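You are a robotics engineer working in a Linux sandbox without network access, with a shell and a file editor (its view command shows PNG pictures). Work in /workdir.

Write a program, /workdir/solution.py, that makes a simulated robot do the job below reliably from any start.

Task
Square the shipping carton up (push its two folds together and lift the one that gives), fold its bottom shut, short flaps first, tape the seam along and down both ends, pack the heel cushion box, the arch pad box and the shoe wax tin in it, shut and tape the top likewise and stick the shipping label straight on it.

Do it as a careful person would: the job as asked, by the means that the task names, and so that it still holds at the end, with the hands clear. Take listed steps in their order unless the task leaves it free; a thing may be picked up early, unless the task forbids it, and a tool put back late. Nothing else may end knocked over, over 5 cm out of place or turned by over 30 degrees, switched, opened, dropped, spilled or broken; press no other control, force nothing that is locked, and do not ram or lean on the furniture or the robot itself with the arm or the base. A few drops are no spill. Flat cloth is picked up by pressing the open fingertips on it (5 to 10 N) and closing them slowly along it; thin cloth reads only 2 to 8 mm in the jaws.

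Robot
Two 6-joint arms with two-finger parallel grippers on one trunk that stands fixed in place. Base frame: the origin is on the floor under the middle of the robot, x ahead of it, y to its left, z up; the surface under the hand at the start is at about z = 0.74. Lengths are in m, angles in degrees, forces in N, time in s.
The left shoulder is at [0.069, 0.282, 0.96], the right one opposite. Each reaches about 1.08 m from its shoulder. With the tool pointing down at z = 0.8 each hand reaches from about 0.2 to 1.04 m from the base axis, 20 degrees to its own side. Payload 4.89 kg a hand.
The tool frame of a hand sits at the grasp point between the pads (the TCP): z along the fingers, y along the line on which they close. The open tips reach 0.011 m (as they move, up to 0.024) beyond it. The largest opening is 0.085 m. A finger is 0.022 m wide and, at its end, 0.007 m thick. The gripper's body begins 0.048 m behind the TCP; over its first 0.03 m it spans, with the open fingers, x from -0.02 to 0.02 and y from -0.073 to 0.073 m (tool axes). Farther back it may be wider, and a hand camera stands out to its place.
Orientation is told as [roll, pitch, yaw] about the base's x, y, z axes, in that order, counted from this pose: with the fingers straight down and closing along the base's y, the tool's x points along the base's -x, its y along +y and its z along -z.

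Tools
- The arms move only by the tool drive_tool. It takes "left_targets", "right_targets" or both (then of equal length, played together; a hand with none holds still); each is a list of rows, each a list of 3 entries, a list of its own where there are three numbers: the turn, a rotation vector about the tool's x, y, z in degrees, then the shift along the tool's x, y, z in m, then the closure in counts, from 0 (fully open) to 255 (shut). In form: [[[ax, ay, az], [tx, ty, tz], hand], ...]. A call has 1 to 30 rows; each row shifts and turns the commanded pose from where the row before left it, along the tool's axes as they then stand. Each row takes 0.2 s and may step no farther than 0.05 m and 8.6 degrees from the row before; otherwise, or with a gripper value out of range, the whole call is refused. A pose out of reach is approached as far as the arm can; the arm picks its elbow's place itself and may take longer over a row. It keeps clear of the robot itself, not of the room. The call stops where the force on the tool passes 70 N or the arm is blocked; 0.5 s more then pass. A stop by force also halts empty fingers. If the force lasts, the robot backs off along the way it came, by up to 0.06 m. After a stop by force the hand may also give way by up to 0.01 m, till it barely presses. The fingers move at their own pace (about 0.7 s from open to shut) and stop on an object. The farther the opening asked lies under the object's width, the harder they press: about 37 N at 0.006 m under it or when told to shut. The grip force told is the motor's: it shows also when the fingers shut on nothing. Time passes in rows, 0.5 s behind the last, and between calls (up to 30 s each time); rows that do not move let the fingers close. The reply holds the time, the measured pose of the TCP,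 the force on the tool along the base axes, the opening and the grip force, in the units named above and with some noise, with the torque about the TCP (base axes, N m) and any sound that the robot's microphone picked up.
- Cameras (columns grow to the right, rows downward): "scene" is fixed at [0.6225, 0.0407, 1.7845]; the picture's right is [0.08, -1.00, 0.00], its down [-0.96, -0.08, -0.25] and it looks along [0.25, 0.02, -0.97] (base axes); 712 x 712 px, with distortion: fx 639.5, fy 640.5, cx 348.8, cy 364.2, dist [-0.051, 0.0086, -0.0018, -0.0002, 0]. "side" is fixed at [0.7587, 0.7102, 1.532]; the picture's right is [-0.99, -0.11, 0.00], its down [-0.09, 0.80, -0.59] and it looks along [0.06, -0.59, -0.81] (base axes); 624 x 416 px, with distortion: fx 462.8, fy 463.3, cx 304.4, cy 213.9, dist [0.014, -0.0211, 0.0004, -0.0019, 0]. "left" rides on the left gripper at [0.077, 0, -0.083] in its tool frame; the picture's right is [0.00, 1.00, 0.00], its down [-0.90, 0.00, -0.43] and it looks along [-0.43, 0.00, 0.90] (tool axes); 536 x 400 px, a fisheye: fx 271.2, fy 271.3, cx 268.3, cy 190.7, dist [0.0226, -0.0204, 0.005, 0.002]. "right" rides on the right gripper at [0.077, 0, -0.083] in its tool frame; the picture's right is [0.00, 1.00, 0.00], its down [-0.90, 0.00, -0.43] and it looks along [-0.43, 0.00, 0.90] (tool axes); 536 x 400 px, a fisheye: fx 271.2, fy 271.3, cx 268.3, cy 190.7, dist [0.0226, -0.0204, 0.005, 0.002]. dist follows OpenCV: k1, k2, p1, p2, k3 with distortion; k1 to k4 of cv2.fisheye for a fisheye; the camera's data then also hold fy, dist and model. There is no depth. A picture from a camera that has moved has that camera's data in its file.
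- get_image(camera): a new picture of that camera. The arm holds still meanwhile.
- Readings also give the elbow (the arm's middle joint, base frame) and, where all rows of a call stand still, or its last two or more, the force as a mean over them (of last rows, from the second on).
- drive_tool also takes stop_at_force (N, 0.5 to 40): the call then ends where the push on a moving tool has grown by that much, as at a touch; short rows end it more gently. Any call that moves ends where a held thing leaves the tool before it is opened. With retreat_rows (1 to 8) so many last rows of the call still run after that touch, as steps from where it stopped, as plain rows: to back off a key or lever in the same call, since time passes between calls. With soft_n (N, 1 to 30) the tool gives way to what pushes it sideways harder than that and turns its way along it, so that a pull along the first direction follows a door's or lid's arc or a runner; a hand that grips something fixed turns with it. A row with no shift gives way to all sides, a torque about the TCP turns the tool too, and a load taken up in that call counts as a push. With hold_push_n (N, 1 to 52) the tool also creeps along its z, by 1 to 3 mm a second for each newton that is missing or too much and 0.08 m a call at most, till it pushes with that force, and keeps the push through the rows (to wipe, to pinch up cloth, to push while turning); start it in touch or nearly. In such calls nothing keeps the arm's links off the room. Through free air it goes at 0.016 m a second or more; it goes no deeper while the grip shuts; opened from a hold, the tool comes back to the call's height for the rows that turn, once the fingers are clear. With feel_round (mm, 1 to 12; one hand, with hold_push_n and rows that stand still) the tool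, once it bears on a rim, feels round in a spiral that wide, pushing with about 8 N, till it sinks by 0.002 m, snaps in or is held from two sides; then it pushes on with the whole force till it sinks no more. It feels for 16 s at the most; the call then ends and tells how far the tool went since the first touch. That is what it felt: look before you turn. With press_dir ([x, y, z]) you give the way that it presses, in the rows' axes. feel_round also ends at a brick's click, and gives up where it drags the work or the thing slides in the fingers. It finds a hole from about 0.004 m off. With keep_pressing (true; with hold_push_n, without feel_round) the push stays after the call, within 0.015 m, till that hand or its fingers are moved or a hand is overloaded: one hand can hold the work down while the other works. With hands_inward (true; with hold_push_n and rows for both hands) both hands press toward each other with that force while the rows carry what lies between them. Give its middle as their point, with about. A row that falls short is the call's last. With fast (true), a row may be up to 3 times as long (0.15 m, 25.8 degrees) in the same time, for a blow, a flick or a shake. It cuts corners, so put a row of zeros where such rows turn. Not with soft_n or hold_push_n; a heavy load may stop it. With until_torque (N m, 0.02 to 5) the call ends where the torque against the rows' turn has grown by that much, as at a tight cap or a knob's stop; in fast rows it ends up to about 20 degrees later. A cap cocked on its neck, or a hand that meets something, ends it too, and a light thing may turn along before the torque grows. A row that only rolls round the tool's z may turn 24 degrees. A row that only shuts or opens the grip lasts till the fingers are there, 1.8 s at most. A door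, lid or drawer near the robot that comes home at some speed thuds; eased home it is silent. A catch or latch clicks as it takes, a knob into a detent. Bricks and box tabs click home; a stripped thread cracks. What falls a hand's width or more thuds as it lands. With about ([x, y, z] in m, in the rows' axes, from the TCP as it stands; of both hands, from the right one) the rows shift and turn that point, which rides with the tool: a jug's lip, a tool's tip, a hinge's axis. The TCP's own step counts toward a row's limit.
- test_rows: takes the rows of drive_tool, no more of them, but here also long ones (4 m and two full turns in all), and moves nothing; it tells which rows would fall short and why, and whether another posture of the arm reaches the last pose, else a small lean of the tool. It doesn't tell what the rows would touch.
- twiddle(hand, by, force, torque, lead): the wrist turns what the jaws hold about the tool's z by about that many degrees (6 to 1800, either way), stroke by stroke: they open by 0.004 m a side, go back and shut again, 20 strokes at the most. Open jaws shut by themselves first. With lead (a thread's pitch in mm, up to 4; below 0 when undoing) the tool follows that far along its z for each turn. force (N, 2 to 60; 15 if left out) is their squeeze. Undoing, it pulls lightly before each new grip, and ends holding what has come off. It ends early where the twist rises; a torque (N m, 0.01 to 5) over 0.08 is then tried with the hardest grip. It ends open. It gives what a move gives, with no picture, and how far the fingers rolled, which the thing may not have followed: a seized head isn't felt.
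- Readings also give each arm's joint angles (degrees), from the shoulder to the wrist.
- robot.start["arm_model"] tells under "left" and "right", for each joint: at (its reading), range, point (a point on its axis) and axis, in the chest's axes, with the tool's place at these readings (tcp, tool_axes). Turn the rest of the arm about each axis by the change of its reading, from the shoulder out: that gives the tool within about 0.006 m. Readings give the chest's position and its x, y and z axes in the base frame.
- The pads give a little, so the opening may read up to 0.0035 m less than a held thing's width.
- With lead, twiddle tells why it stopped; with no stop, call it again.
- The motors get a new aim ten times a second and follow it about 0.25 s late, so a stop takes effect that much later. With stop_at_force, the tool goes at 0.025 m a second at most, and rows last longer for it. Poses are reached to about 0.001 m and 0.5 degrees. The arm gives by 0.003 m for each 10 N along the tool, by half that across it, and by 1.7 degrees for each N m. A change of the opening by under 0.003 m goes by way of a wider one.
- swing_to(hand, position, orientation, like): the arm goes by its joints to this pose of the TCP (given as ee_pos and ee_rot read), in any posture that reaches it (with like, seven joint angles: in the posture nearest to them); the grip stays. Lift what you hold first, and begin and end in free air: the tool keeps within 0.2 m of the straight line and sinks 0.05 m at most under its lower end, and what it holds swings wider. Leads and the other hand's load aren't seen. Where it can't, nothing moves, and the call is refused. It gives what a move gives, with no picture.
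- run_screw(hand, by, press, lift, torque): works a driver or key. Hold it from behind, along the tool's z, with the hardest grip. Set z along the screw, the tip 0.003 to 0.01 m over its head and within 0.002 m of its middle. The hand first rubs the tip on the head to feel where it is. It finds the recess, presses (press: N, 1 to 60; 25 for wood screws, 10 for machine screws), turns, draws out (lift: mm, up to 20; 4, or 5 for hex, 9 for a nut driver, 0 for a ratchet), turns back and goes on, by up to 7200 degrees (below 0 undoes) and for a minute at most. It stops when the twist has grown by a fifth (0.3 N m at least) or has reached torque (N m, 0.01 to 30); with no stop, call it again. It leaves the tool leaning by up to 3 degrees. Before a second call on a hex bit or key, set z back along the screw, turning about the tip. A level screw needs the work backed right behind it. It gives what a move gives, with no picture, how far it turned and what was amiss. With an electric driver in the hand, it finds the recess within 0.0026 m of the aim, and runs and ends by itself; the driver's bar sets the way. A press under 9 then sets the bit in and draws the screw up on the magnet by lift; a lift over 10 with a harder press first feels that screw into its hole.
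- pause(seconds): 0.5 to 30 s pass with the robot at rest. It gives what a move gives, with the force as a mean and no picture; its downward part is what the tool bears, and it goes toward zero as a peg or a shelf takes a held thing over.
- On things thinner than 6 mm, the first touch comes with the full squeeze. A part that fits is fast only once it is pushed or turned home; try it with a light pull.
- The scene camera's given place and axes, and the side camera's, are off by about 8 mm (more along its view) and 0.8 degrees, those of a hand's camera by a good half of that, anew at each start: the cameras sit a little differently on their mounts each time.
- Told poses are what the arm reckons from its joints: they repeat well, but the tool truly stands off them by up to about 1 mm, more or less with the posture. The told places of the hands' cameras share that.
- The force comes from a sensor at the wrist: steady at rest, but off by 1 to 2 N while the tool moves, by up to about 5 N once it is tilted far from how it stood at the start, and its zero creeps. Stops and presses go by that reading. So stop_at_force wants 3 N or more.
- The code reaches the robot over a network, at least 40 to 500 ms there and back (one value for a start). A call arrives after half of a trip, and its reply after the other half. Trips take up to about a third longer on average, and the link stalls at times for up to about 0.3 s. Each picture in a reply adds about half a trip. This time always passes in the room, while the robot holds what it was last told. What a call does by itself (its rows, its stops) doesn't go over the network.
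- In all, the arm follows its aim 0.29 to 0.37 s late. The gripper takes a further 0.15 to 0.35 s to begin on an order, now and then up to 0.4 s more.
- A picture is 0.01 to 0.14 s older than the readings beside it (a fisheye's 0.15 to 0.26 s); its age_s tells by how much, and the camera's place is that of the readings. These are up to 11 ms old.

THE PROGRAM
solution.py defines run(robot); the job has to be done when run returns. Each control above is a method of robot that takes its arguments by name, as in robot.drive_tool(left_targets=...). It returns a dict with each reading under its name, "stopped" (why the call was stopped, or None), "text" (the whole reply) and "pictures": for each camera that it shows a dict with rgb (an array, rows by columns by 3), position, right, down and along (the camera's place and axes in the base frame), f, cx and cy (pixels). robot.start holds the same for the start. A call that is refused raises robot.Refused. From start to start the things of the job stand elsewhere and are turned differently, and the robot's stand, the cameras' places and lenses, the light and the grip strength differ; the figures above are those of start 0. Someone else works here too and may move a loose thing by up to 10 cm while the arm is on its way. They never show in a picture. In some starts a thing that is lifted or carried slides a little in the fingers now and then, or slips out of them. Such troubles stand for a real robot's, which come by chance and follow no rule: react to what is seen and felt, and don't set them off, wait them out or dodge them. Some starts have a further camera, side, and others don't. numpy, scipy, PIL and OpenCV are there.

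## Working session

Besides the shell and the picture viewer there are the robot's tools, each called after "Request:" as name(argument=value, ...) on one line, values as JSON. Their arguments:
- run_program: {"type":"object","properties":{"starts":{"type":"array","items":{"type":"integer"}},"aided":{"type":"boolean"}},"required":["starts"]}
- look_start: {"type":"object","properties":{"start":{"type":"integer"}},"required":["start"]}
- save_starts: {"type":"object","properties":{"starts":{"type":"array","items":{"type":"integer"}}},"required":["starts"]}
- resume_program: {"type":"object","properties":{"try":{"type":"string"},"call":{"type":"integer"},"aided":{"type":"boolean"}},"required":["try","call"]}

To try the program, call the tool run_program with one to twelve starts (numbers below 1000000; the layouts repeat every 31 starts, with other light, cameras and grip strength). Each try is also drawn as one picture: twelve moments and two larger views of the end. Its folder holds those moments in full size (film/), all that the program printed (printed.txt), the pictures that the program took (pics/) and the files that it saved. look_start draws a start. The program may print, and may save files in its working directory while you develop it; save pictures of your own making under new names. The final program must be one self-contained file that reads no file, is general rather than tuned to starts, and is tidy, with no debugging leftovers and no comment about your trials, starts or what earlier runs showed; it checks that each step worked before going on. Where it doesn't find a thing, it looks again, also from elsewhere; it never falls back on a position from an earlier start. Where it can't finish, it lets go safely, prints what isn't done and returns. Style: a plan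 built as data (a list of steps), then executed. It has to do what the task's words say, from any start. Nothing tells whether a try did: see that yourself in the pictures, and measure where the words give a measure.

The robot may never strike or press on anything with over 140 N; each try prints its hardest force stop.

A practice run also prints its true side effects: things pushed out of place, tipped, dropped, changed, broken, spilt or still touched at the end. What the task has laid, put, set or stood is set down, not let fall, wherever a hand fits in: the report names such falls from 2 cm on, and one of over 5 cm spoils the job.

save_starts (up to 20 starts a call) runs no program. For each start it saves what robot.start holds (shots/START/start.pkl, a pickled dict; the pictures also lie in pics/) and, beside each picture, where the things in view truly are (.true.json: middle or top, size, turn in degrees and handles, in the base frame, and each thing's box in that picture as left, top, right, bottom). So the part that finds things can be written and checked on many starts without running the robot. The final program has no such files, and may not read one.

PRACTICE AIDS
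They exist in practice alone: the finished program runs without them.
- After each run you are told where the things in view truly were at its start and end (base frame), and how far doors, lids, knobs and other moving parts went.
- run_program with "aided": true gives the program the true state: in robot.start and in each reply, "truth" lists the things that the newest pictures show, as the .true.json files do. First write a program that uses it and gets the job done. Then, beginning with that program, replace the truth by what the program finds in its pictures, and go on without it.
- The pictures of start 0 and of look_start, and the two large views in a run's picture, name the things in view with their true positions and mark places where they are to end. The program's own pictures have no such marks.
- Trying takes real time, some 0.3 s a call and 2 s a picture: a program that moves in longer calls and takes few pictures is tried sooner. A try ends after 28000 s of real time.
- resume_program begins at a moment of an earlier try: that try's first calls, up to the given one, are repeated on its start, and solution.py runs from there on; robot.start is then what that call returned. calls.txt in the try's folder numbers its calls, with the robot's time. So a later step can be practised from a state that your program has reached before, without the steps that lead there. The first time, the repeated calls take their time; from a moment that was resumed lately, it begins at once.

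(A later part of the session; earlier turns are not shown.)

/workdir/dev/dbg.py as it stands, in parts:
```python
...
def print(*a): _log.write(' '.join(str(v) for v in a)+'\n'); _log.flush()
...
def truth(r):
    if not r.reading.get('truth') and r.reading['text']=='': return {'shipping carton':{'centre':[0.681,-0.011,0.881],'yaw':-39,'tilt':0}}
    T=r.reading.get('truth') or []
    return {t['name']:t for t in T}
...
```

```bash
cd /workdir; for f in tp e8 e10 e11 e12; do echo "#### $f"; cat dev/$f.py; done; ls runs; cat tools/lay.py; python3 -c "
import pickle
T=pickle.load(open('tools/truth.pkl','rb'))
for k,v in T[2].items(): print(k,v)
"
```

```text
#### tp
class TP:
    def __init__(s,r,c,psi,top):
        s.r=r; s.t=rot(Z,psi)@Y; s.k=np.cross(Z,s.t); s.T=c+Z*top; s.g=gun_grasp(10,flip=-1); r.load['right']=gun_load(s.g); r.aim['right'].o=0; s.F0=s.L0=np.zeros(3)
    def GA(s,a,z,gam): return {'right':gun_at(s.g,s.T,s.t,a,z,gam)}
    def zero(s): s.F0=s.r.force('right')
    def st(s,tag):
        r,t,k,g=s.r,s.t,s.k,s.g
        P=r.measured('right'); p=P.p-P.R@g.R.T@g.p-s.T; f=r.force('right')-s.F0; l=r.force('left')-s.L0
        s.heard=' '.join(x for x in r.reading['text'].split('\n') if 'sound' in x or 'hear' in x)
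        tr=truth(r); cc=tr['shipping carton']; gg=tr.get('red tape gun'); d=''
        if gg: d=(g.R@P.R.T@(np.array(gg['centre'])-P.p)+g.p)*1e3; d='gun %.0f %.0f %.0f'%tuple(d)
        print(tag,'t%.0f roller s%.1f z%.1f k%.1f F s%.1f z%.1f k%.1f Tk%.2f o%.1f | L s%.1f z%.1f k%.1f'%(r.reading['t'],p@t*1e3,p[2]*1e3,p@k*1e3,f@t,f[2],f@k,np.array(r.reading['right_ft_torque'])@k,r.opening('right')*1e3,l@t,l[2],l@k),(r.reading['stopped'] or '')[:20],s.heard,'|',d,cc['centre'],cc['yaw'],cc['tilt'],[round(v['now']) for n,v in tr.items() if 'now' in v and ('front bottom' in n or 'back bottom' in n)]); return p
#### e8
@guarded
def run(r):
    room2(r); del r.room['gun']
    p=TP(r,vec(0.739,0.0602,TABLE),51,0.195); GA,st,t,k,T=p.GA,p.st,p.t,p.k,p.T; r.aim['left'].o=0.065
    Tk=lambda: np.array(r.reading['right_ft_torque'])@k
    r.move({'left':r.aim['left']-Z*0.005},GA(-0.135,-0.055,100),dwell=2); st('L'); p.zero(); T0=Tk(); s=-0.122
    for i in range(4):
        r.move(GA(s,-0.055,100),step=0.006,dwell=2); st('press'); f=(Tk()-T0)/0.175
        if f>5.3: break
        s+=min(0.006,(6.3-f)*0.0012)
    s0=s-f*0.0012; print('wall',s0)
    r.move(GA(s0+0.005,-0.04,100),GA(s0+0.005,-0.004,100),GA(s0+0.004,0.005,97),GA(s0+0.007,0.010,93),GA(s0+0.013,0.011,88),step=0.008,dwell=1); st('corner')
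    r.move(GA(s0+0.016,0.007,85),step=0.008,dwell=1); st('top')
    for s,gam in((-0.08,83),(-0.05,80),(-0.02,75)):
        r.move(GA(s,0.006,gam),step=0.012,dwell=1); st('top')
    r.room['carton']=Box(T-Z*0.098,rot(Z,51),(0.19,0.23,0.196))
    H=lambda z: lean_pose(T-k*0.065+t*0.0+Z*z,-k*8,-k,0.0)
    r.move({'left':r.aim['left'].back(0.04).opened(0.085)+t*0.02}); st('off')
    r.travel({'left':lean_pose(T-k*0.17+t*0.12+Z*0.1,-k*8,-k,0.0)})
    for s,gam in((0.03,55),(0.08,34)):
        r.move(GA(s,0.005,gam),step=0.012,dwell=1); st('top')
    r.travel({'left':H(0.03)},margin=0.012); r.move({'left':H(-0.006)},step=0.01,dwell=2); st('h2')
    e=s0+0.249
    r.move(GA(e-0.016,0.004,32),GA(e-0.008,0.004,30),step=0.012,dwell=1); st('edge')
    r.move(GA(e-0.002,0.003,30),GA(e+0.001,-0.004,30),step=0.005,dwell=1); st('corner')
    r.move(GA(e-0.002,-0.012,30),step=0.005,dwell=1); st('corner')
    for z in(-0.03,-0.05):
        r.move(GA(e-0.002,z,30),step=0.008,dwell=1); st('down')
    pic(r,'scene')
    for gam in(38,46,52,58,64,70):
        r.move(GA(e-0.001,-0.05,gam),turn=4,dwell=1); st('cut%d'%gam)
        if p.heard.replace('rip','').strip('heard:, ') or np.linalg.norm(r.force('right')-p.F0)>14: break
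    r.move(GA(e+0.03,-0.05,gam),step=0.008,dwell=1); st('away'); pic(r,'scene'); pic(r,'side')
    r.travel({'left':Pose(T+t*0.2-k*0.2+Z*0.0,frame(-t*0.5+k*0.7-Z*0.8,Z),0.085)}); pic(r,'left')
#### e10
@guarded
def run(r):
    room2(r); del r.room['gun']
    p=TP(r,vec(0.739,0.0602,TABLE),51,0.195); GA,st,t,k,T=p.GA,p.st,p.t,p.k,p.T; r.aim['left'].o=0.0
    p.F0=vec(0,0,-6.3)+t*1.5
    H=lambda z: lean_pose(T-k*0.065+t*0.0+Z*z,-k*8,-k,0.0)
    r.aim={'left':H(-0.006),**GA(0.08,0.005,34)}
    r.move(GA(0.095,0.006,8),step=0.012,turn=5,dwell=1); st('top')
    r.move(GA(0.108,0.005,2),step=0.006,dwell=1); st('top')
    r.move(GA(0.117,0.000,0),step=0.005,dwell=1); st('corner')
    r.move(GA(0.121,-0.007,0),step=0.005,dwell=1); st('corner')
    s=0.122
    for i in range(4):
        r.move(GA(s,-0.014,0),step=0.005,dwell=2); st('feel'); f=(r.force('right')-p.F0)@t
        if f>4: break
        s-=min(0.002,(5.5-f)*0.0004)
    for z in(-0.022,-0.035,-0.05):
        r.move(GA(s,z,0),step=0.008,dwell=1); st('down')
        if np.linalg.norm(r.force('right')-p.F0)>14: break
    for gam in(25,42,48,52,56,60):
        r.move(GA(s+0.002,-0.05,gam),turn=5,dwell=1); st('cut%d'%gam)
        if 'snap' in p.heard or np.linalg.norm(r.force('right')-p.F0)>14: break
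    r.move(GA(0.15,-0.05,gam),{'left':H(0.04)},step=0.012,dwell=1); st('away')
    r.room['carton']=Box(T-Z*0.098,rot(Z,51),(0.19,0.23,0.196))
    G=p.g.placed(vec(0.9395,-0.2625,0.769),np.column_stack([Y,-X,Z]))
    r.travel({'right':G+Z*0.06}); r.travel({'left':any_view(r,'left',T+t*0.3+Z*0.08,T+t*0.11-Z*0.03)}); pic(r,'left'); show(r); print(r.reading['right_ft_torque'])
    for z in(0.006,0.003,0.001,-0.001):
        r.move({'right':G+Z*z},step=0.02,dwell=2); show(r,z); print(r.reading['right_ft_torque'])
    r.load['right']=None; r.grip(right=0.06); r.move({'right':G.opened(0.06).back(0.08)}); pic(r,'right'); WATCH.append('red tape gun'); tell(r)
#### e11
@guarded
def run(r):
    room2(r); t=rot(Z,51)@Y;k=np.cross(Z,t);T=vec(0.74,0.0595,0.9338)
    r.room['carton']=Box(T-Z*0.098,rot(Z,51),(0.19,0.23,0.196))
    E=vec(0.640,-0.34,0.8155); P=E+X*0.016
    r.travel({'right':pinch_pose(P-X*0.045,X,20,0.03)},margin=0.015); pic(r,'right'); lab(r,'pre')
    r.move({'right':pinch_pose(P,X,20,0.03)},step=0.015); lab(r,'at'); pic(r,'right')
    r.move({'right':pinch_pose(P,X,20)},dwell=4); lab(r,'shut'); pic(r,'right')
    for dx,dz in((0,0.008),(0.001,0.02),(0.005,0.04),(0.012,0.06),(0.02,0.09),(0.02,0.13)):
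        r.move({'right':pinch_pose(P+X*dx+Z*dz,X,20)},step=0.01,may_stop=True); lab(r,'up')
        if dz in(0.02,0.06,0.13): pic(r,'right')
    pic(r,'side')
    r.load['right']=balls_along((0,0,0.07),(0,0,0.1),0.05)
    r.travel({'left':any_view(r,'left',T-k*0.22+Z*0.14,T+Z*0.06)})
    r.travel({'right':pinch_pose(T+t*0.053+k*0.03+Z*0.1,-t,30)},margin=0.015); lab(r,'over'); pic(r,'left'); pic(r,'right'); pic(r,'side')
#### e12
@guarded
def run(r):
    room2(r); t=rot(Z,51)@Y;k=np.cross(Z,t);T=vec(0.74,0.0595,0.9338); r.aim['right'].o=0
    r.room['carton']=Box(T-Z*0.098,rot(Z,51),(0.19,0.23,0.196))
    def L2(tag):
        lab(r,tag); L=truth(r).get('shipping label')
        if L: d=np.array(L['centre'])-T; print('      s%.1f k%.1f z%.1f'%(d@t*1e3,d@k*1e3,d[2]*1e3))
    r.load['right']=balls_along((0,0,0.07),(0,0,0.1),0.01)
    E=T-t*0.069+k*0.038
    A=lambda a,rr,p: {'right':pinch_pose(E+(t*cosd(a)+Z*sind(a))*rr,-t,p)}
    r.move(A(55,0.135,30),A(51,0.12,30),step=0.02,dwell=2); L2('near')
    for a,rr in((45,0.119),(32,0.12),(20,0.121),(12,0.121),(7,0.119)):
        r.move(A(a,rr,28),step=0.008,dwell=1); L2(a)
        if a in(32,7): pic(r,'left')
    pic(r,'right')
    H=lambda s,z,kk=0,o=0.05: {'left':lean_pose(E+t*s+k*kk+Z*z,-k*8-t*8,-t,o)}
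    r.travel(H(0.023,0.03),margin=0.015)
    r.move(H(0.023,-0.003),step=0.012,dwell=2); L2('p1'); r.move(H(0.023,0.01),H(0.06,0.01),H(0.06,-0.003),step=0.012,dwell=2); L2('p2'); pic(r,'right')
    r.load['right']=None
    P=r.aim['right']
    r.move({'right':P.opened(0.008)+Z*0.001},dwell=3); L2('open')
    for d in(0.008,0.016,0.024,0.04):
        r.move({'right':P.opened(0.008).back(d)+Z*0.001},step=0.006,dwell=1); L2('back'); 
        if d in(0.016,0.04): pic(r,'right')
    r.move(H(0.06,0.05)); L2('off'); pic(r,'side'); pic(r,'left')
003_start2
004_start2
005_start2
006_start2
007_start2
008_start2
009_start2
010_start2
011_start2
012_start2
013_start2
014_start2
015_start2
016_start2
017_start2
018_start2
019_start2
020_start2
021_start2
022_start2
023_start2
024_start2
025_start2
026_start2
import pickle,numpy as np,cv2,sys
sys.path.insert(0,'tools')
from cam import *
T=pickle.load(open('tools/truth.pkl','rb'))
ims=[]
for s in range(int(sys.argv[1]),int(sys.argv[2])):
    st=pickle.load(open(f'shots/{s}/start.pkl','rb')); c=Cam(st['pictures']['scene'])
    a=c.ortho(0.74,0.5,1.25,-0.72,0.72,0.003).copy()
    P=lambda x,y:(int((0.72-y)/0.003),int((1.25-x)/0.003))
    for x in np.arange(0.6,1.21,0.1):
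        for y in np.arange(-0.6,0.61,0.1): cv2.circle(a,P(x,y),1,(255,255,0),-1)
    cv2.drawMarker(a,P(0.8,0),(255,0,255),cv2.MARKER_CROSS,10)
    cv2.putText(a,str(s),(5,25),0,0.9,(255,255,0),2); ims.append(a[:250,:480])
while len(ims)%4: ims.append(ims[0]*0)
cv2.imwrite('v/a.png',np.vstack([np.hstack(ims[i:i+4]) for i in range(0,len(ims),4)])[...,::-1])
shipping carton {'name': 'shipping carton', 'centre': [0.788, 0.07, 0.742], 'size': [0.22, 0.101, 0.004], 'yaw': -90.0, 'tilt': 0, 'foot_top_z': [0.74, 0.743], 'box': [56, 163, 150, 218]}
heel cushion box {'name': 'heel cushion box', 'centre': [0.853, 0.449, 0.767], 'size': [0.11, 0.052, 0.036], 'yaw': -171.0, 'tilt': 0, 'foot_top_z': [0.749, 0.785], 'box': [283, 198, 324, 270]}
shipping carton inside {'name': 'shipping carton inside', 'top': [0.743, 0.07, 0.833], 'size': [0.208, 0.168], 'yaw': -90.0}
arch pad box {'name': 'arch pad box', 'centre': [0.865, 0.37, 0.764], 'size': [0.12, 0.046, 0.03], 'yaw': -171.0, 'tilt': 0, 'foot_top_z': [0.749, 0.779], 'box': [232, 202, 275, 274]}
shoe wax tin {'name': 'shoe wax tin', 'centre': [0.877, 0.292, 0.761], 'size': [0.056, 0.056, 0.025], 'yaw': -171.0, 'tilt': 0, 'foot_top_z': [0.749, 0.774], 'box': [192, 227, 227, 262]}
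shipping label {'name': 'shipping label', 'centre': [0.709, -0.34, 0.815], 'size': [0.092, 0.138, 0.0], 'yaw': -90.0, 'tilt': 0, 'foot_top_z': [0.815, 0.816], 'box': [-43, 161, -28, 203]}
shipping carton back bottom flap {'name': 'shipping carton back bottom flap', 'centre': [0.692, -0.11, 0.752], 'handles': [[0.654, -0.146, 0.752]], 'moves': 'turns', 'axis': [0.0, -1.0, 0.0], 'pivot': [0.737, -0.11, 0.752], 'now': 0.0, 'shut_open': [90.0, 0.0], 'box': [-15, 120, 60, 176]}
shipping carton right bottom flap {'name': 'shipping carton right bottom flap', 'centre': [0.696, -0.13, 0.745], 'handles': [[0.658, -0.101, 0.744]], 'moves': 'turns', 'axis': [0.0, 1.0, -0.03], 'pivot': [0.741, -0.13, 0.745], 'now': -0.0, 'shut_open': [90.0, 0.0]}
shipping carton back wall {'name': 'shipping carton back wall', 'centre': [0.788, -0.11, 0.752], 'moves': 'turns', 'axis': [-1.0, 0.0, 0.0], 'pivot': [0.788, -0.22, 0.75], 'now': 178.0, 'shut_open': [90.0, 0.0], 'box': [-3, 168, 72, 218]}
shipping carton right wall {'name': 'shipping carton right wall', 'centre': [0.788, -0.13, 0.745], 'moves': 'turns', 'axis': [-1.0, 0.0, 0.0], 'pivot': [0.788, -0.04, 0.743], 'now': 2.0, 'shut_open': [90.0, 0.0]}
label feeder {'name': 'label feeder', 'centre': [0.723, -0.34, 0.777], 'size': [0.12, 0.118, 0.075], 'yaw': -90.0, 'tilt': 0, 'foot_top_z': [0.74, 0.815], 'box': [-43, 145, -4, 205]}
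shipping carton back top flap {'name': 'shipping carton back top flap', 'centre': [0.884, -0.11, 0.752], 'handles': [[0.922, -0.11, 0.752]], 'moves': 'turns', 'axis': [0.0, 1.0, 0.0], 'pivot': [0.839, -0.11, 0.752], 'now': 0.0, 'shut_open': [90.0, 0.0], 'box': [11, 214, 85, 255]}
shipping carton right top flap {'name': 'shipping carton right top flap', 'centre': [0.88, -0.13, 0.745], 'handles': [[0.918, -0.13, 0.745]], 'moves': 'turns', 'axis': [0.0, -1.0, 0.03], 'pivot': [0.835, -0.13, 0.745], 'now': -0.0, 'shut_open': [90.0, 0.0]}
shipping carton front bottom flap {'name': 'shipping carton front bottom flap', 'centre': [0.692, 0.07, 0.742], 'handles': [[0.654, 0.106, 0.742]], 'moves': 'turns', 'axis': [0.0, 1.0, 0.0], 'pivot': [0.737, 0.07, 0.742], 'now': 0.0, 'shut_open': [90.0, 0.0], 'box': [33, 109, 140, 170]}
shipping carton left bottom flap {'name': 'shipping carton left bottom flap', 'centre': [0.696, 0.09, 0.749], 'handles': [[0.658, 0.061, 0.75]], 'moves': 'turns', 'axis': [0.0, -1.0, 0.03], 'pivot': [0.741, 0.09, 0.749], 'now': 0.0, 'shut_open': [90.0, 0.0], 'box': [44, 111, 140, 173]}
shipping carton left wall {'name': 'shipping carton left wall', 'centre': [0.788, 0.09, 0.749], 'moves': 'turns', 'axis': [-1.0, 0.0, 0.0], 'pivot': [0.788, 0.0, 0.75], 'now': 2.0, 'shut_open': [90.0, 0.0], 'box': [58, 167, 149, 220]}
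```

View /workdir/start0/pics/000_scene.png

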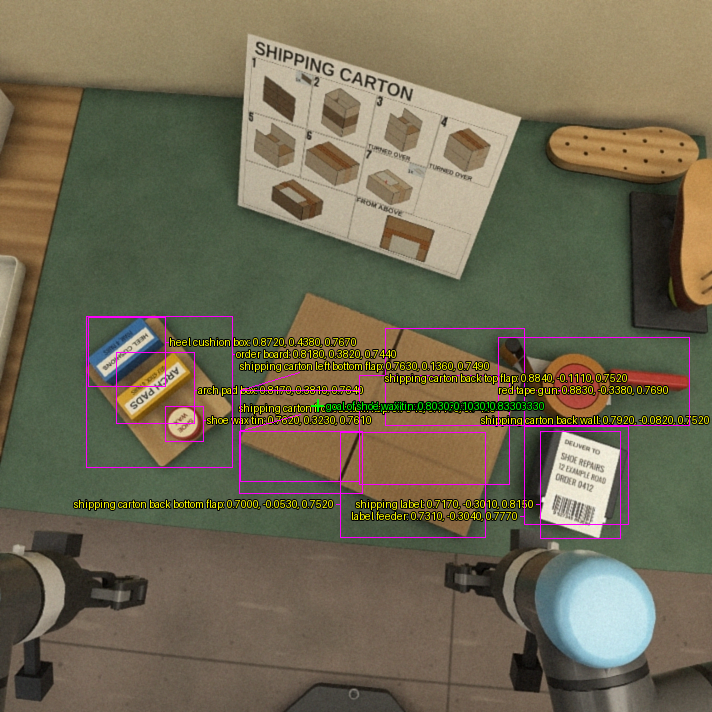

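```bash
cd /workdir; python3 - <<'E'
import cv2,numpy as np
a=cv2.imread('shots/0/pics/000_scene.png') if False else None
import pickle
st=pickle.load(open('shots/0/start.pkl','rb'))
a=st['pictures']['scene']['rgb'][30:285,230:530]
cv2.imwrite('v/card.png',cv2.resize(a,None,fx=3,fy=3,interpolation=cv2.INTER_CUBIC)[...,::-1])
print(st.keys()); print({k:(v if k!='rgb' else v.shape) for k,v in st['pictures']['right'].items()})
E
python3 tools/lay.py 0 16; cp v/a.png v/l1.png; python3 tools/lay.py 16 31; cp v/a.png v/l2.png; cat dev/e1.py; cat runs/009_start2/printed.txt | cut -c1-200 | tail -40
```

```text
dict_keys(['stopped', 'text', 't', 'left_ee_pos', 'left_ee_rot', 'left_contact_force', 'left_ft_torque', 'left_opening', 'left_grip_force', 'left_joint angles', 'left_elbow', 'right_ee_pos', 'right_ee_rot', 'right_contact_force', 'right_ft_torque', 'right_opening', 'right_grip_force', 'right_joint angles', 'right_elbow', 'chest position', 'chest axes', 'pictures', 'arm_model'])
{'position': array([ 0.5054, -0.14  ,  1.1188]), 'right': array([ 1.e-04,  1.e+00, -1.e-04]), 'down': array([ 9.024e-01, -1.000e-04,  4.311e-01]), 'along': array([ 4.311e-01, -1.000e-04, -9.024e-01]), 'f': 271.2, 'cx': 268.3, 'cy': 190.7, 'fy': 271.3, 'dist': array([ 0.0226, -0.0204,  0.005 ,  0.002 ]), 'model': 'fisheye', 'age_s': 0.216, 'rgb': (400, 536, 3)}
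def run(robot):
    b=Bot(robot)
    print(type(robot.start.get('truth')), [m for m in dir(robot) if not m.startswith('_')])
    G=V(0.888,-0.405,0.769)
    b.move(right=(V(0.80,-0.33,0.98),rpy(0,0,0)))
    print(b.last['text']); print(list(b.last.keys()), list(b.last.get('pictures',{})))
    b.pic('right'); print(b.last['text']); b.tell()
    tip=V(0.91,-0.29,0.77)
    for R,d in((rpy(0,25,0),0.17),(rpy(0,-10,0),0.15),(rpy(0,-15,-60),0.15),(rpy(0,-15,-110),0.15),(rpy(0,25,-90),0.17)):
        along=R@V(-0.43,0,0.9); down=R@V(-0.9,0,-0.43)
        look=unit(along-0.25*down)
        p=tip-look*(d+0.04)-R@V(0.077,0,-0.083)
        print(p)
        if p[2]<0.83: p[2]=0.83
        b.move(right=(p,R)); b.show(hs=['right'])
        b.pic('right'); b.tell()
    b.move(right=(V(0.70,-0.40,1.0),rpy(0,0,0)))
    b.pic('scene'); b.tell()
    print(b.last['truth'])
```

View /workdir/v/card.png

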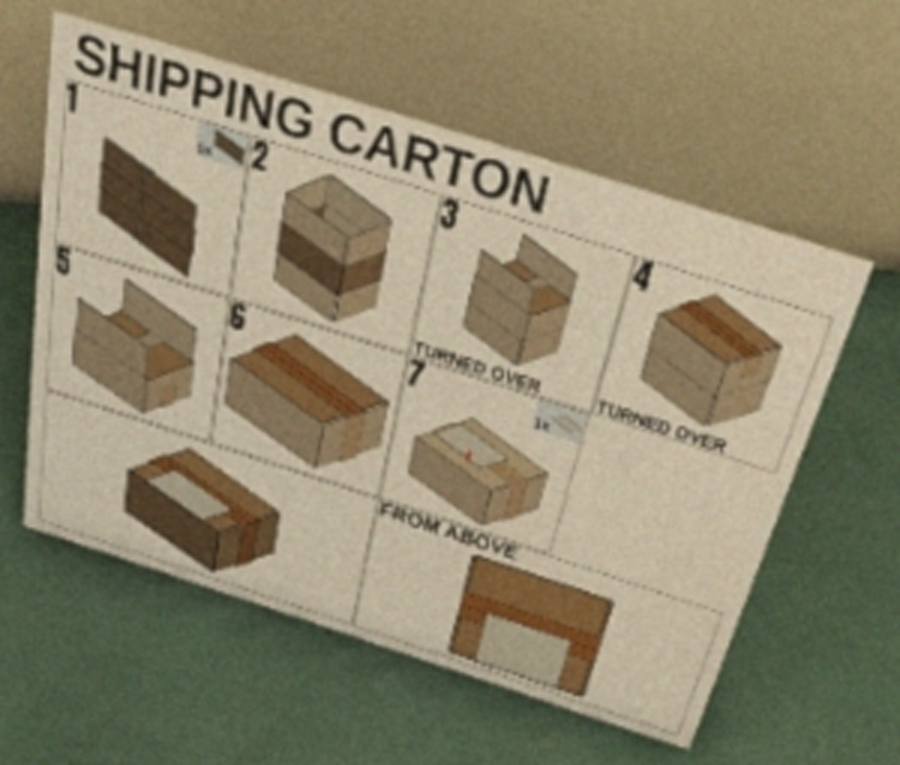

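View /workdir/v/l1.png

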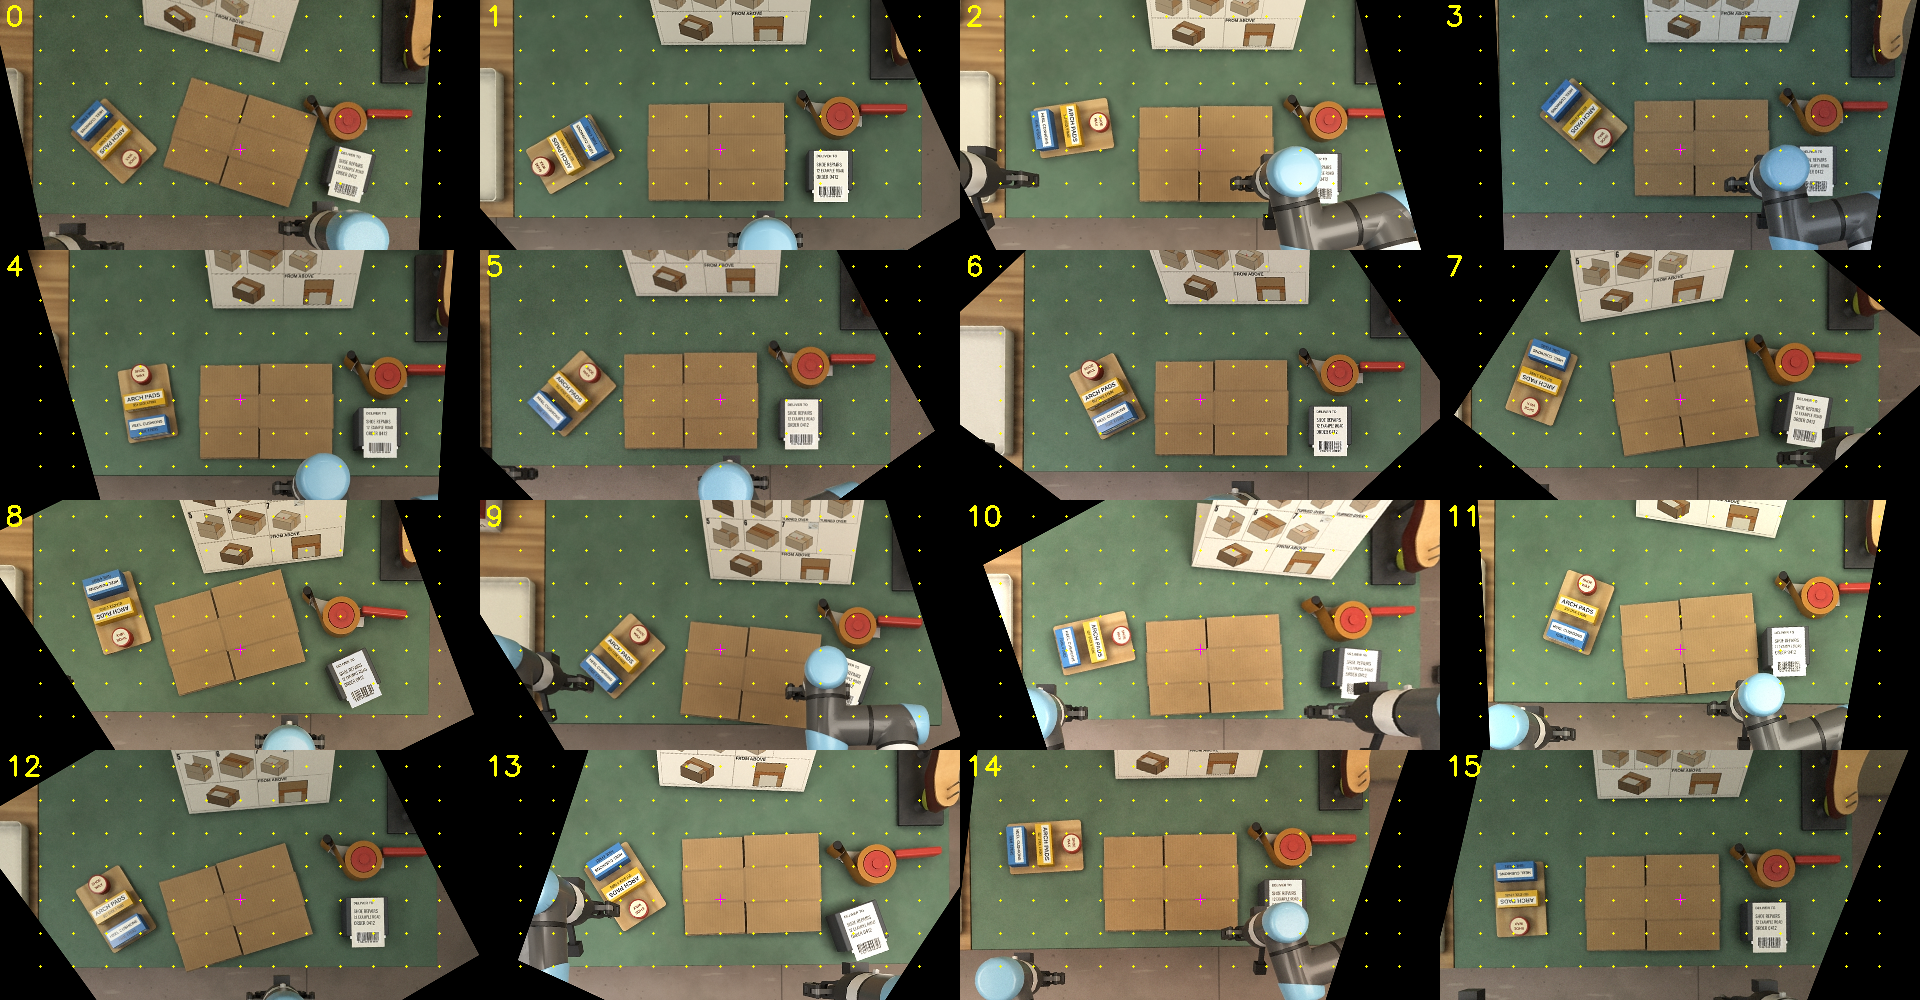

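View /workdir/v/l2.png

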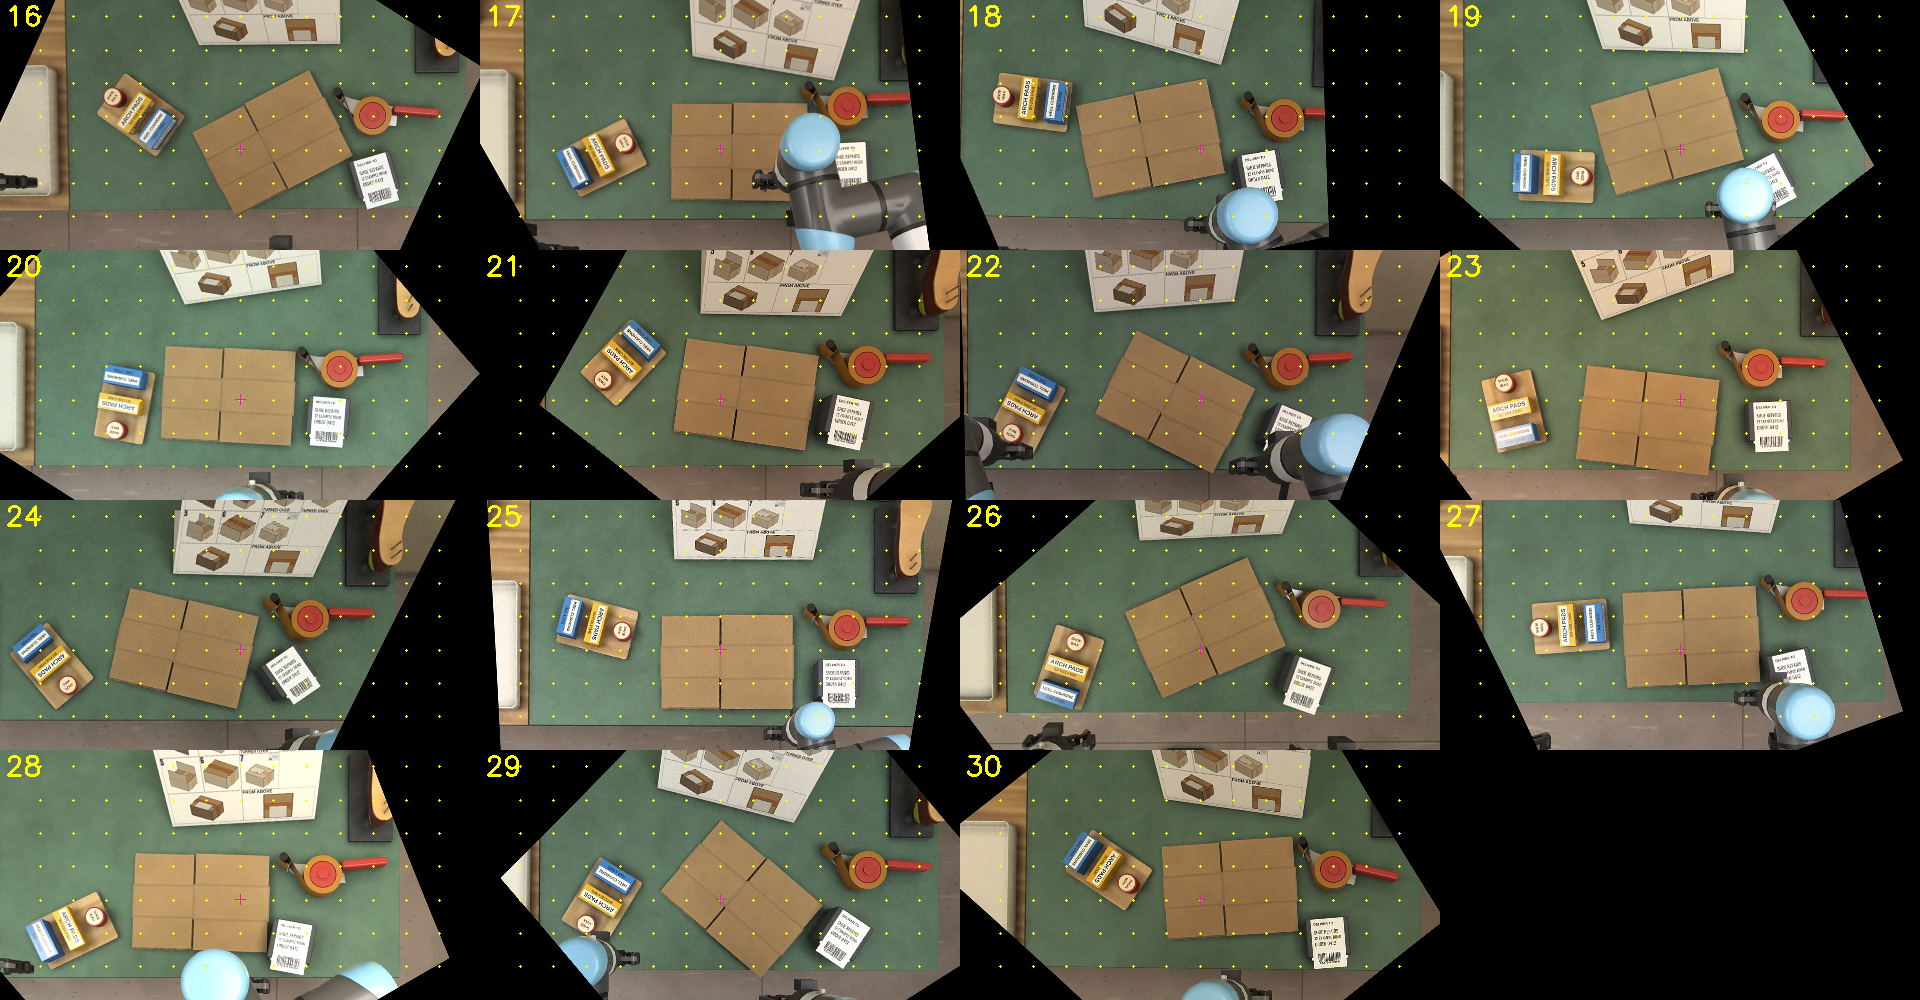

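```bash
cd /workdir; ls runs/009_start2 runs/007_start2; cat runs/009_start2/log.txt | cut -c1-200; cut -c1-160 runs/009_start2/calls.txt | head -50; cat dev/lib0.py | head -70
```

```text
runs/007_start2:
calls.txt
film
film.png
log.txt
pics
printed.txt
solution.py

runs/009_start2:
calls.txt
film
film.png
log.txt
pics
printed.txt
solution.py
18 t=22.8 |l 788.7 206.2 761.7 F-0.2 25.7 0.8 o52.4 |r 788.6 -208.8 812.9 F0.8 -23.0 4.1 o52.4
  T  bw=162 carton[0.789, 0.085, 0.742] y-90.0 t0 lw=18
25 t=24.3 |l 788.6 204.7 761.6 F0.0 20.8 0.6 o52.4 |r 788.2 -202.7 833.8 F0.1 -18.5 5.3 o52.4
  T  bw=155 carton[0.788, 0.084, 0.742] y-90.0 t0 lw=25
35 t=26.0 |l 788.4 203.3 761.6 F-0.2 17.2 0.2 o52.4 |r 788.4 -187.1 863.2 F-2.0 -14.7 5.9 o52.4
  T  bw=145 carton[0.788, 0.082, 0.742] y-90.0 t0 lw=35
50 t=28.5 |l 767.9 176.5 761.2 F0.4 12.3 -1.2 o52.4 |r 768.2 -178.3 899.0 F0.1 -9.6 7.2 o52.4
  T  bw=128 carton[0.768, 0.054, 0.742] y-90.0 t0 lw=52
65 t=30.2 |l 748.9 148.6 763.5 F0.8 7.9 1.8 o52.4 |r 747.9 -162.8 921.5 F-0.2 -6.9 -0.1 o52.1
  T  bw=111 carton[0.749, 0.023, 0.743] y-90.0 t1 lw=69
78 t=31.9 |l 728.1 124.6 761.7 F-0.7 9.8 -0.6 o52.4 |r 727.7 -149.2 935.1 F1.2 -10.6 0.2 o52.1
  T  bw=75 carton[0.729, -0.079, 0.748] y-90.0 t2 lw=105
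L t=34.4 |l 628.3 244.9 899.9 F-1.0 0.0 0.1 o52.4 |r 727.2 -146.0 935.3 F0.4 -2.1 -0.9 o52.1
  T  bw=110 carton[0.725, 0.031, 0.742] y-90.0 t0 lw=70 rw=70
90 t=36.0 |l 628.4 245.1 899.8 F-0.4 -0.3 0.7 o52.4 |r 727.5 -109.2 938.1 F0.6 -0.4 0.6 o52.1
  T  bw=148 carton[0.725, 0.06, 0.742] y-90.0 t0 lw=32 rw=32
rel t=38.7 |l 628.5 244.9 899.9 F-0.7 0.1 0.4 o52.4 |r 727.4 -239.0 884.2 F0.1 0.1 0.7 o52.1
  T  bw=148 carton[0.725, 0.06, 0.742] y-90.0 t0 lw=32 rw=32
  T  bw=148 carton[0.725, 0.06, 0.742] y-90.0 t0 lw=32 rw=32
  T  bw=148 carton[0.725, 0.06, 0.742] y-90.0 t0 lw=32 rw=32
105 t=45.9 |l 628.4 245.1 899.8 F-0.3 0.6 1.0 o52.4 |r 727.6 -61.9 933.5 F0.3 -0.5 -0.1 o52.1
  T  bw=148 carton[0.725, 0.06, 0.742] y-90.0 t0 lw=32 rw=32
rel t=48.6 |l 628.4 244.9 899.9 F-0.4 0.4 0.8 o52.4 |r 727.7 -202.5 913.6 F1.0 -0.2 -0.4 o52.1
  T  bw=148 carton[0.725, 0.06, 0.742] y-90.0 t0 lw=32 rw=32
  T  bw=148 carton[0.725, 0.06, 0.742] y-90.0 t0 lw=32 rw=32
  T  bw=148 carton[0.725, 0.06, 0.742] y-90.0 t0 lw=32 rw=32
120 t=55.8 |l 628.4 245.1 899.8 F-0.5 0.2 -0.2 o52.4 |r 727.5 -19.0 916.4 F-0.4 -0.3 -0.3 o52.1
  T  bw=148 carton[0.725, 0.06, 0.742] y-90.0 t0 ftf=1 lw=32 rw=32
rel t=58.7 |l 628.5 244.8 899.9 F-0.5 -0.1 0.4 o52.4 |r 727.8 -159.5 933.1 F0.2 0.1 -0.5 o52.1
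  T  bw=148 carton[0.725, 0.06, 0.742] y-90.0 t0 lw=32 rw=32
  T  bw=148 carton[0.725, 0.06, 0.742] y-90.0 t0 lw=32 rw=32
  T  bw=148 carton[0.725, 0.06, 0.742] y-90.0 t0 lw=32 rw=32
1 3.6 s drive_tool
2 5.1 s drive_tool
3 6.2 s drive_tool
4 8.1 s drive_tool
5 9.2 s drive_tool
6 10.8 s drive_tool
7 11.9 s drive_tool
8 13.0 s drive_tool
9 14.1 s drive_tool
10 15.1 s drive_tool
11 16.2 s drive_tool
12 17.3 s drive_tool
13 18.4 s drive_tool
14 19.4 s drive_tool
15 20.5 s drive_tool
16 21.5 s drive_tool
17 22.8 s drive_tool
18 24.3 s drive_tool
19 26.0 s drive_tool
20 28.5 s drive_tool
21 30.2 s drive_tool
22 31.9 s drive_tool
23 32.0 s get_image
24 34.4 s drive_tool
25 36.0 s drive_tool
26 38.7 s drive_tool
27 41.4 s pause
28 44.1 s drive_tool
29 45.9 s drive_tool
30 48.6 s drive_tool
31 51.2 s pause
32 53.9 s drive_tool
33 55.8 s drive_tool
34 56.0 s get_image
35 58.7 s drive_tool
36 61.3 s pause
37 72.0 s pause
38 72.2 s get_image
import numpy as np, cv2, json, time
from scipy.spatial.transform import Rotation as Rot
_log=open('log.txt','w')
def print(*a): _log.write(' '.join(str(v) for v in a)+'\n'); _log.flush()
R0=np.diag([-1.,1.,-1.])
def rpy(r,p,y): return Rot.from_euler('xyz',[r,p,y],degrees=True).as_matrix()@R0
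def rot(axis,deg):
    a=np.asarray(axis,float); return Rot.from_rotvec(a/np.linalg.norm(a)*np.radians(deg)).as_matrix()
def V(*a): return np.array(a,float)
def unit(v): v=np.asarray(v,float); return v/np.linalg.norm(v)
def frame(z,x):
    z=unit(z); x=np.asarray(x,float); x=unit(x-z*(x@z)); return np.column_stack([x,np.cross(z,x),z])
X,Y,Z=np.eye(3)
class Bot:
    strict=True
    watch=('shipping carton',)
    def __init__(s,robot,grips=None):
        s.r=robot; s.last=robot.start; s.p={}; s.R={}; s.g={}; s.n=0
        for h in('left','right'):
            s.sync(h); s.g[h]=int(np.clip(round((0.085-s.last[h+'_opening'])/0.085*255),0,255))
        if grips: s.g.update(grips)
    def meas(s,h): return np.array(s.last[h+'_ee_pos']),rpy(*s.last[h+'_ee_rot'])
    def sync(s,h): s.p[h],s.R[h]=s.meas(h)
    def F(s,h): return np.array(s.last[h+'_contact_force'])
    def show(s,tag='',hs=('left','right')):
        l=s.last; out='%s t=%.1f'%(tag,l['t'])
        for h in hs: out+=' |%s %s F%s o%.1f'%(h[0],' '.join('%.1f'%(v*1000) for v in l[h+'_ee_pos']),' '.join('%.1f'%v for v in l[h+'_contact_force']),l[h+'_opening']*1000)
        if l.get('stopped'): out+=' STOP '+str(l['stopped'])[:70]
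        for ln in l['text'].split('\n'):
            if 'sound' in ln or 'hear' in ln: out+=' '+ln
        print(out)
    def move(s,left=None,right=None,step=0.04,turn=8.0,hold=0,**kw):
        W={h:w for h,w in(('left',left),('right',right)) if w is not None}
        W={h:([w] if isinstance(w,tuple) else list(w)) for h,w in W.items()}
        n=max(len(w) for w in W.values())
        cur={h:(s.p[h],s.R[h],s.g[h]) for h in W}
        path={h:[] for h in W}
        for i in range(n):
            tg={};k=1
            for h,w in W.items():
                t=w[i] if i<len(w) else (None,None)
                t=tuple(t)+(None,)*(3-len(t))
                t=tuple(c if v is None else v for c,v in zip(cur[h],t)); tg[h]=t
                d=np.linalg.norm(t[0]-cur[h][0]); a=np.degrees(Rot.from_matrix(cur[h][1].T@t[1]).magnitude())
                k=max(k,int(np.ceil(d/step-1e-6)),int(np.ceil(a/turn-1e-6)))
            for h in W:
                p0,Ra,g0=cur[h]; p1,Rb,g1=tg[h]; rv=Rot.from_matrix(Ra.T@Rb).as_rotvec()
                for j in range(1,k+1): path[h].append((p0+(p1-p0)*j/k,Ra@Rot.from_rotvec(rv*j/k).as_matrix(),g1))
                cur[h]=tg[h]
        for h in W: path[h]+=[path[h][-1]]*hold
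        N=len(next(iter(path.values())))
        for a in range(0,N,30):
            args={}
            for h in W:
                rows=[];p,R=s.p[h],s.R[h]
                for q,Q,g in path[h][a:a+30]:
                    rows.append([[round(float(v),4) for v in np.degrees(Rot.from_matrix(R.T@Q).as_rotvec())],[round(float(v),6) for v in R.T@(q-p)],int(g)]); p,R=q,Q
                args[h+'_targets']=rows; s.p[h],s.R[h],s.g[h]=p,R,g
            s.last=s.r.drive_tool(**args,**kw)
            if s.last['stopped'] or any(k in kw for k in('soft_n','hold_push_n')):
                for h in W: s.sync(h)
                if s.last['stopped']:
                    if 'stop_at_force' not in kw and s.strict: s.show('FAIL'); print(s.last['stopped']); s.tell(); s.pic('side'); raise RuntimeError('stopped')
                    return False
            for h in W:
                p,R=s.meas(h)
                if np.linalg.norm(p-s.p[h])>0.02 or Rot.from_matrix(R.T@s.R[h]).magnitude()>0.1:
                    print('SHORT',h,s.p[h].round(3),p,[l for l in s.last['text'].split('\n') if not l.startswith(('left_','right_','chest','t:','right joints','left joints'))]); s.sync(h); return False
        return True
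    def grip(s,**g):
```

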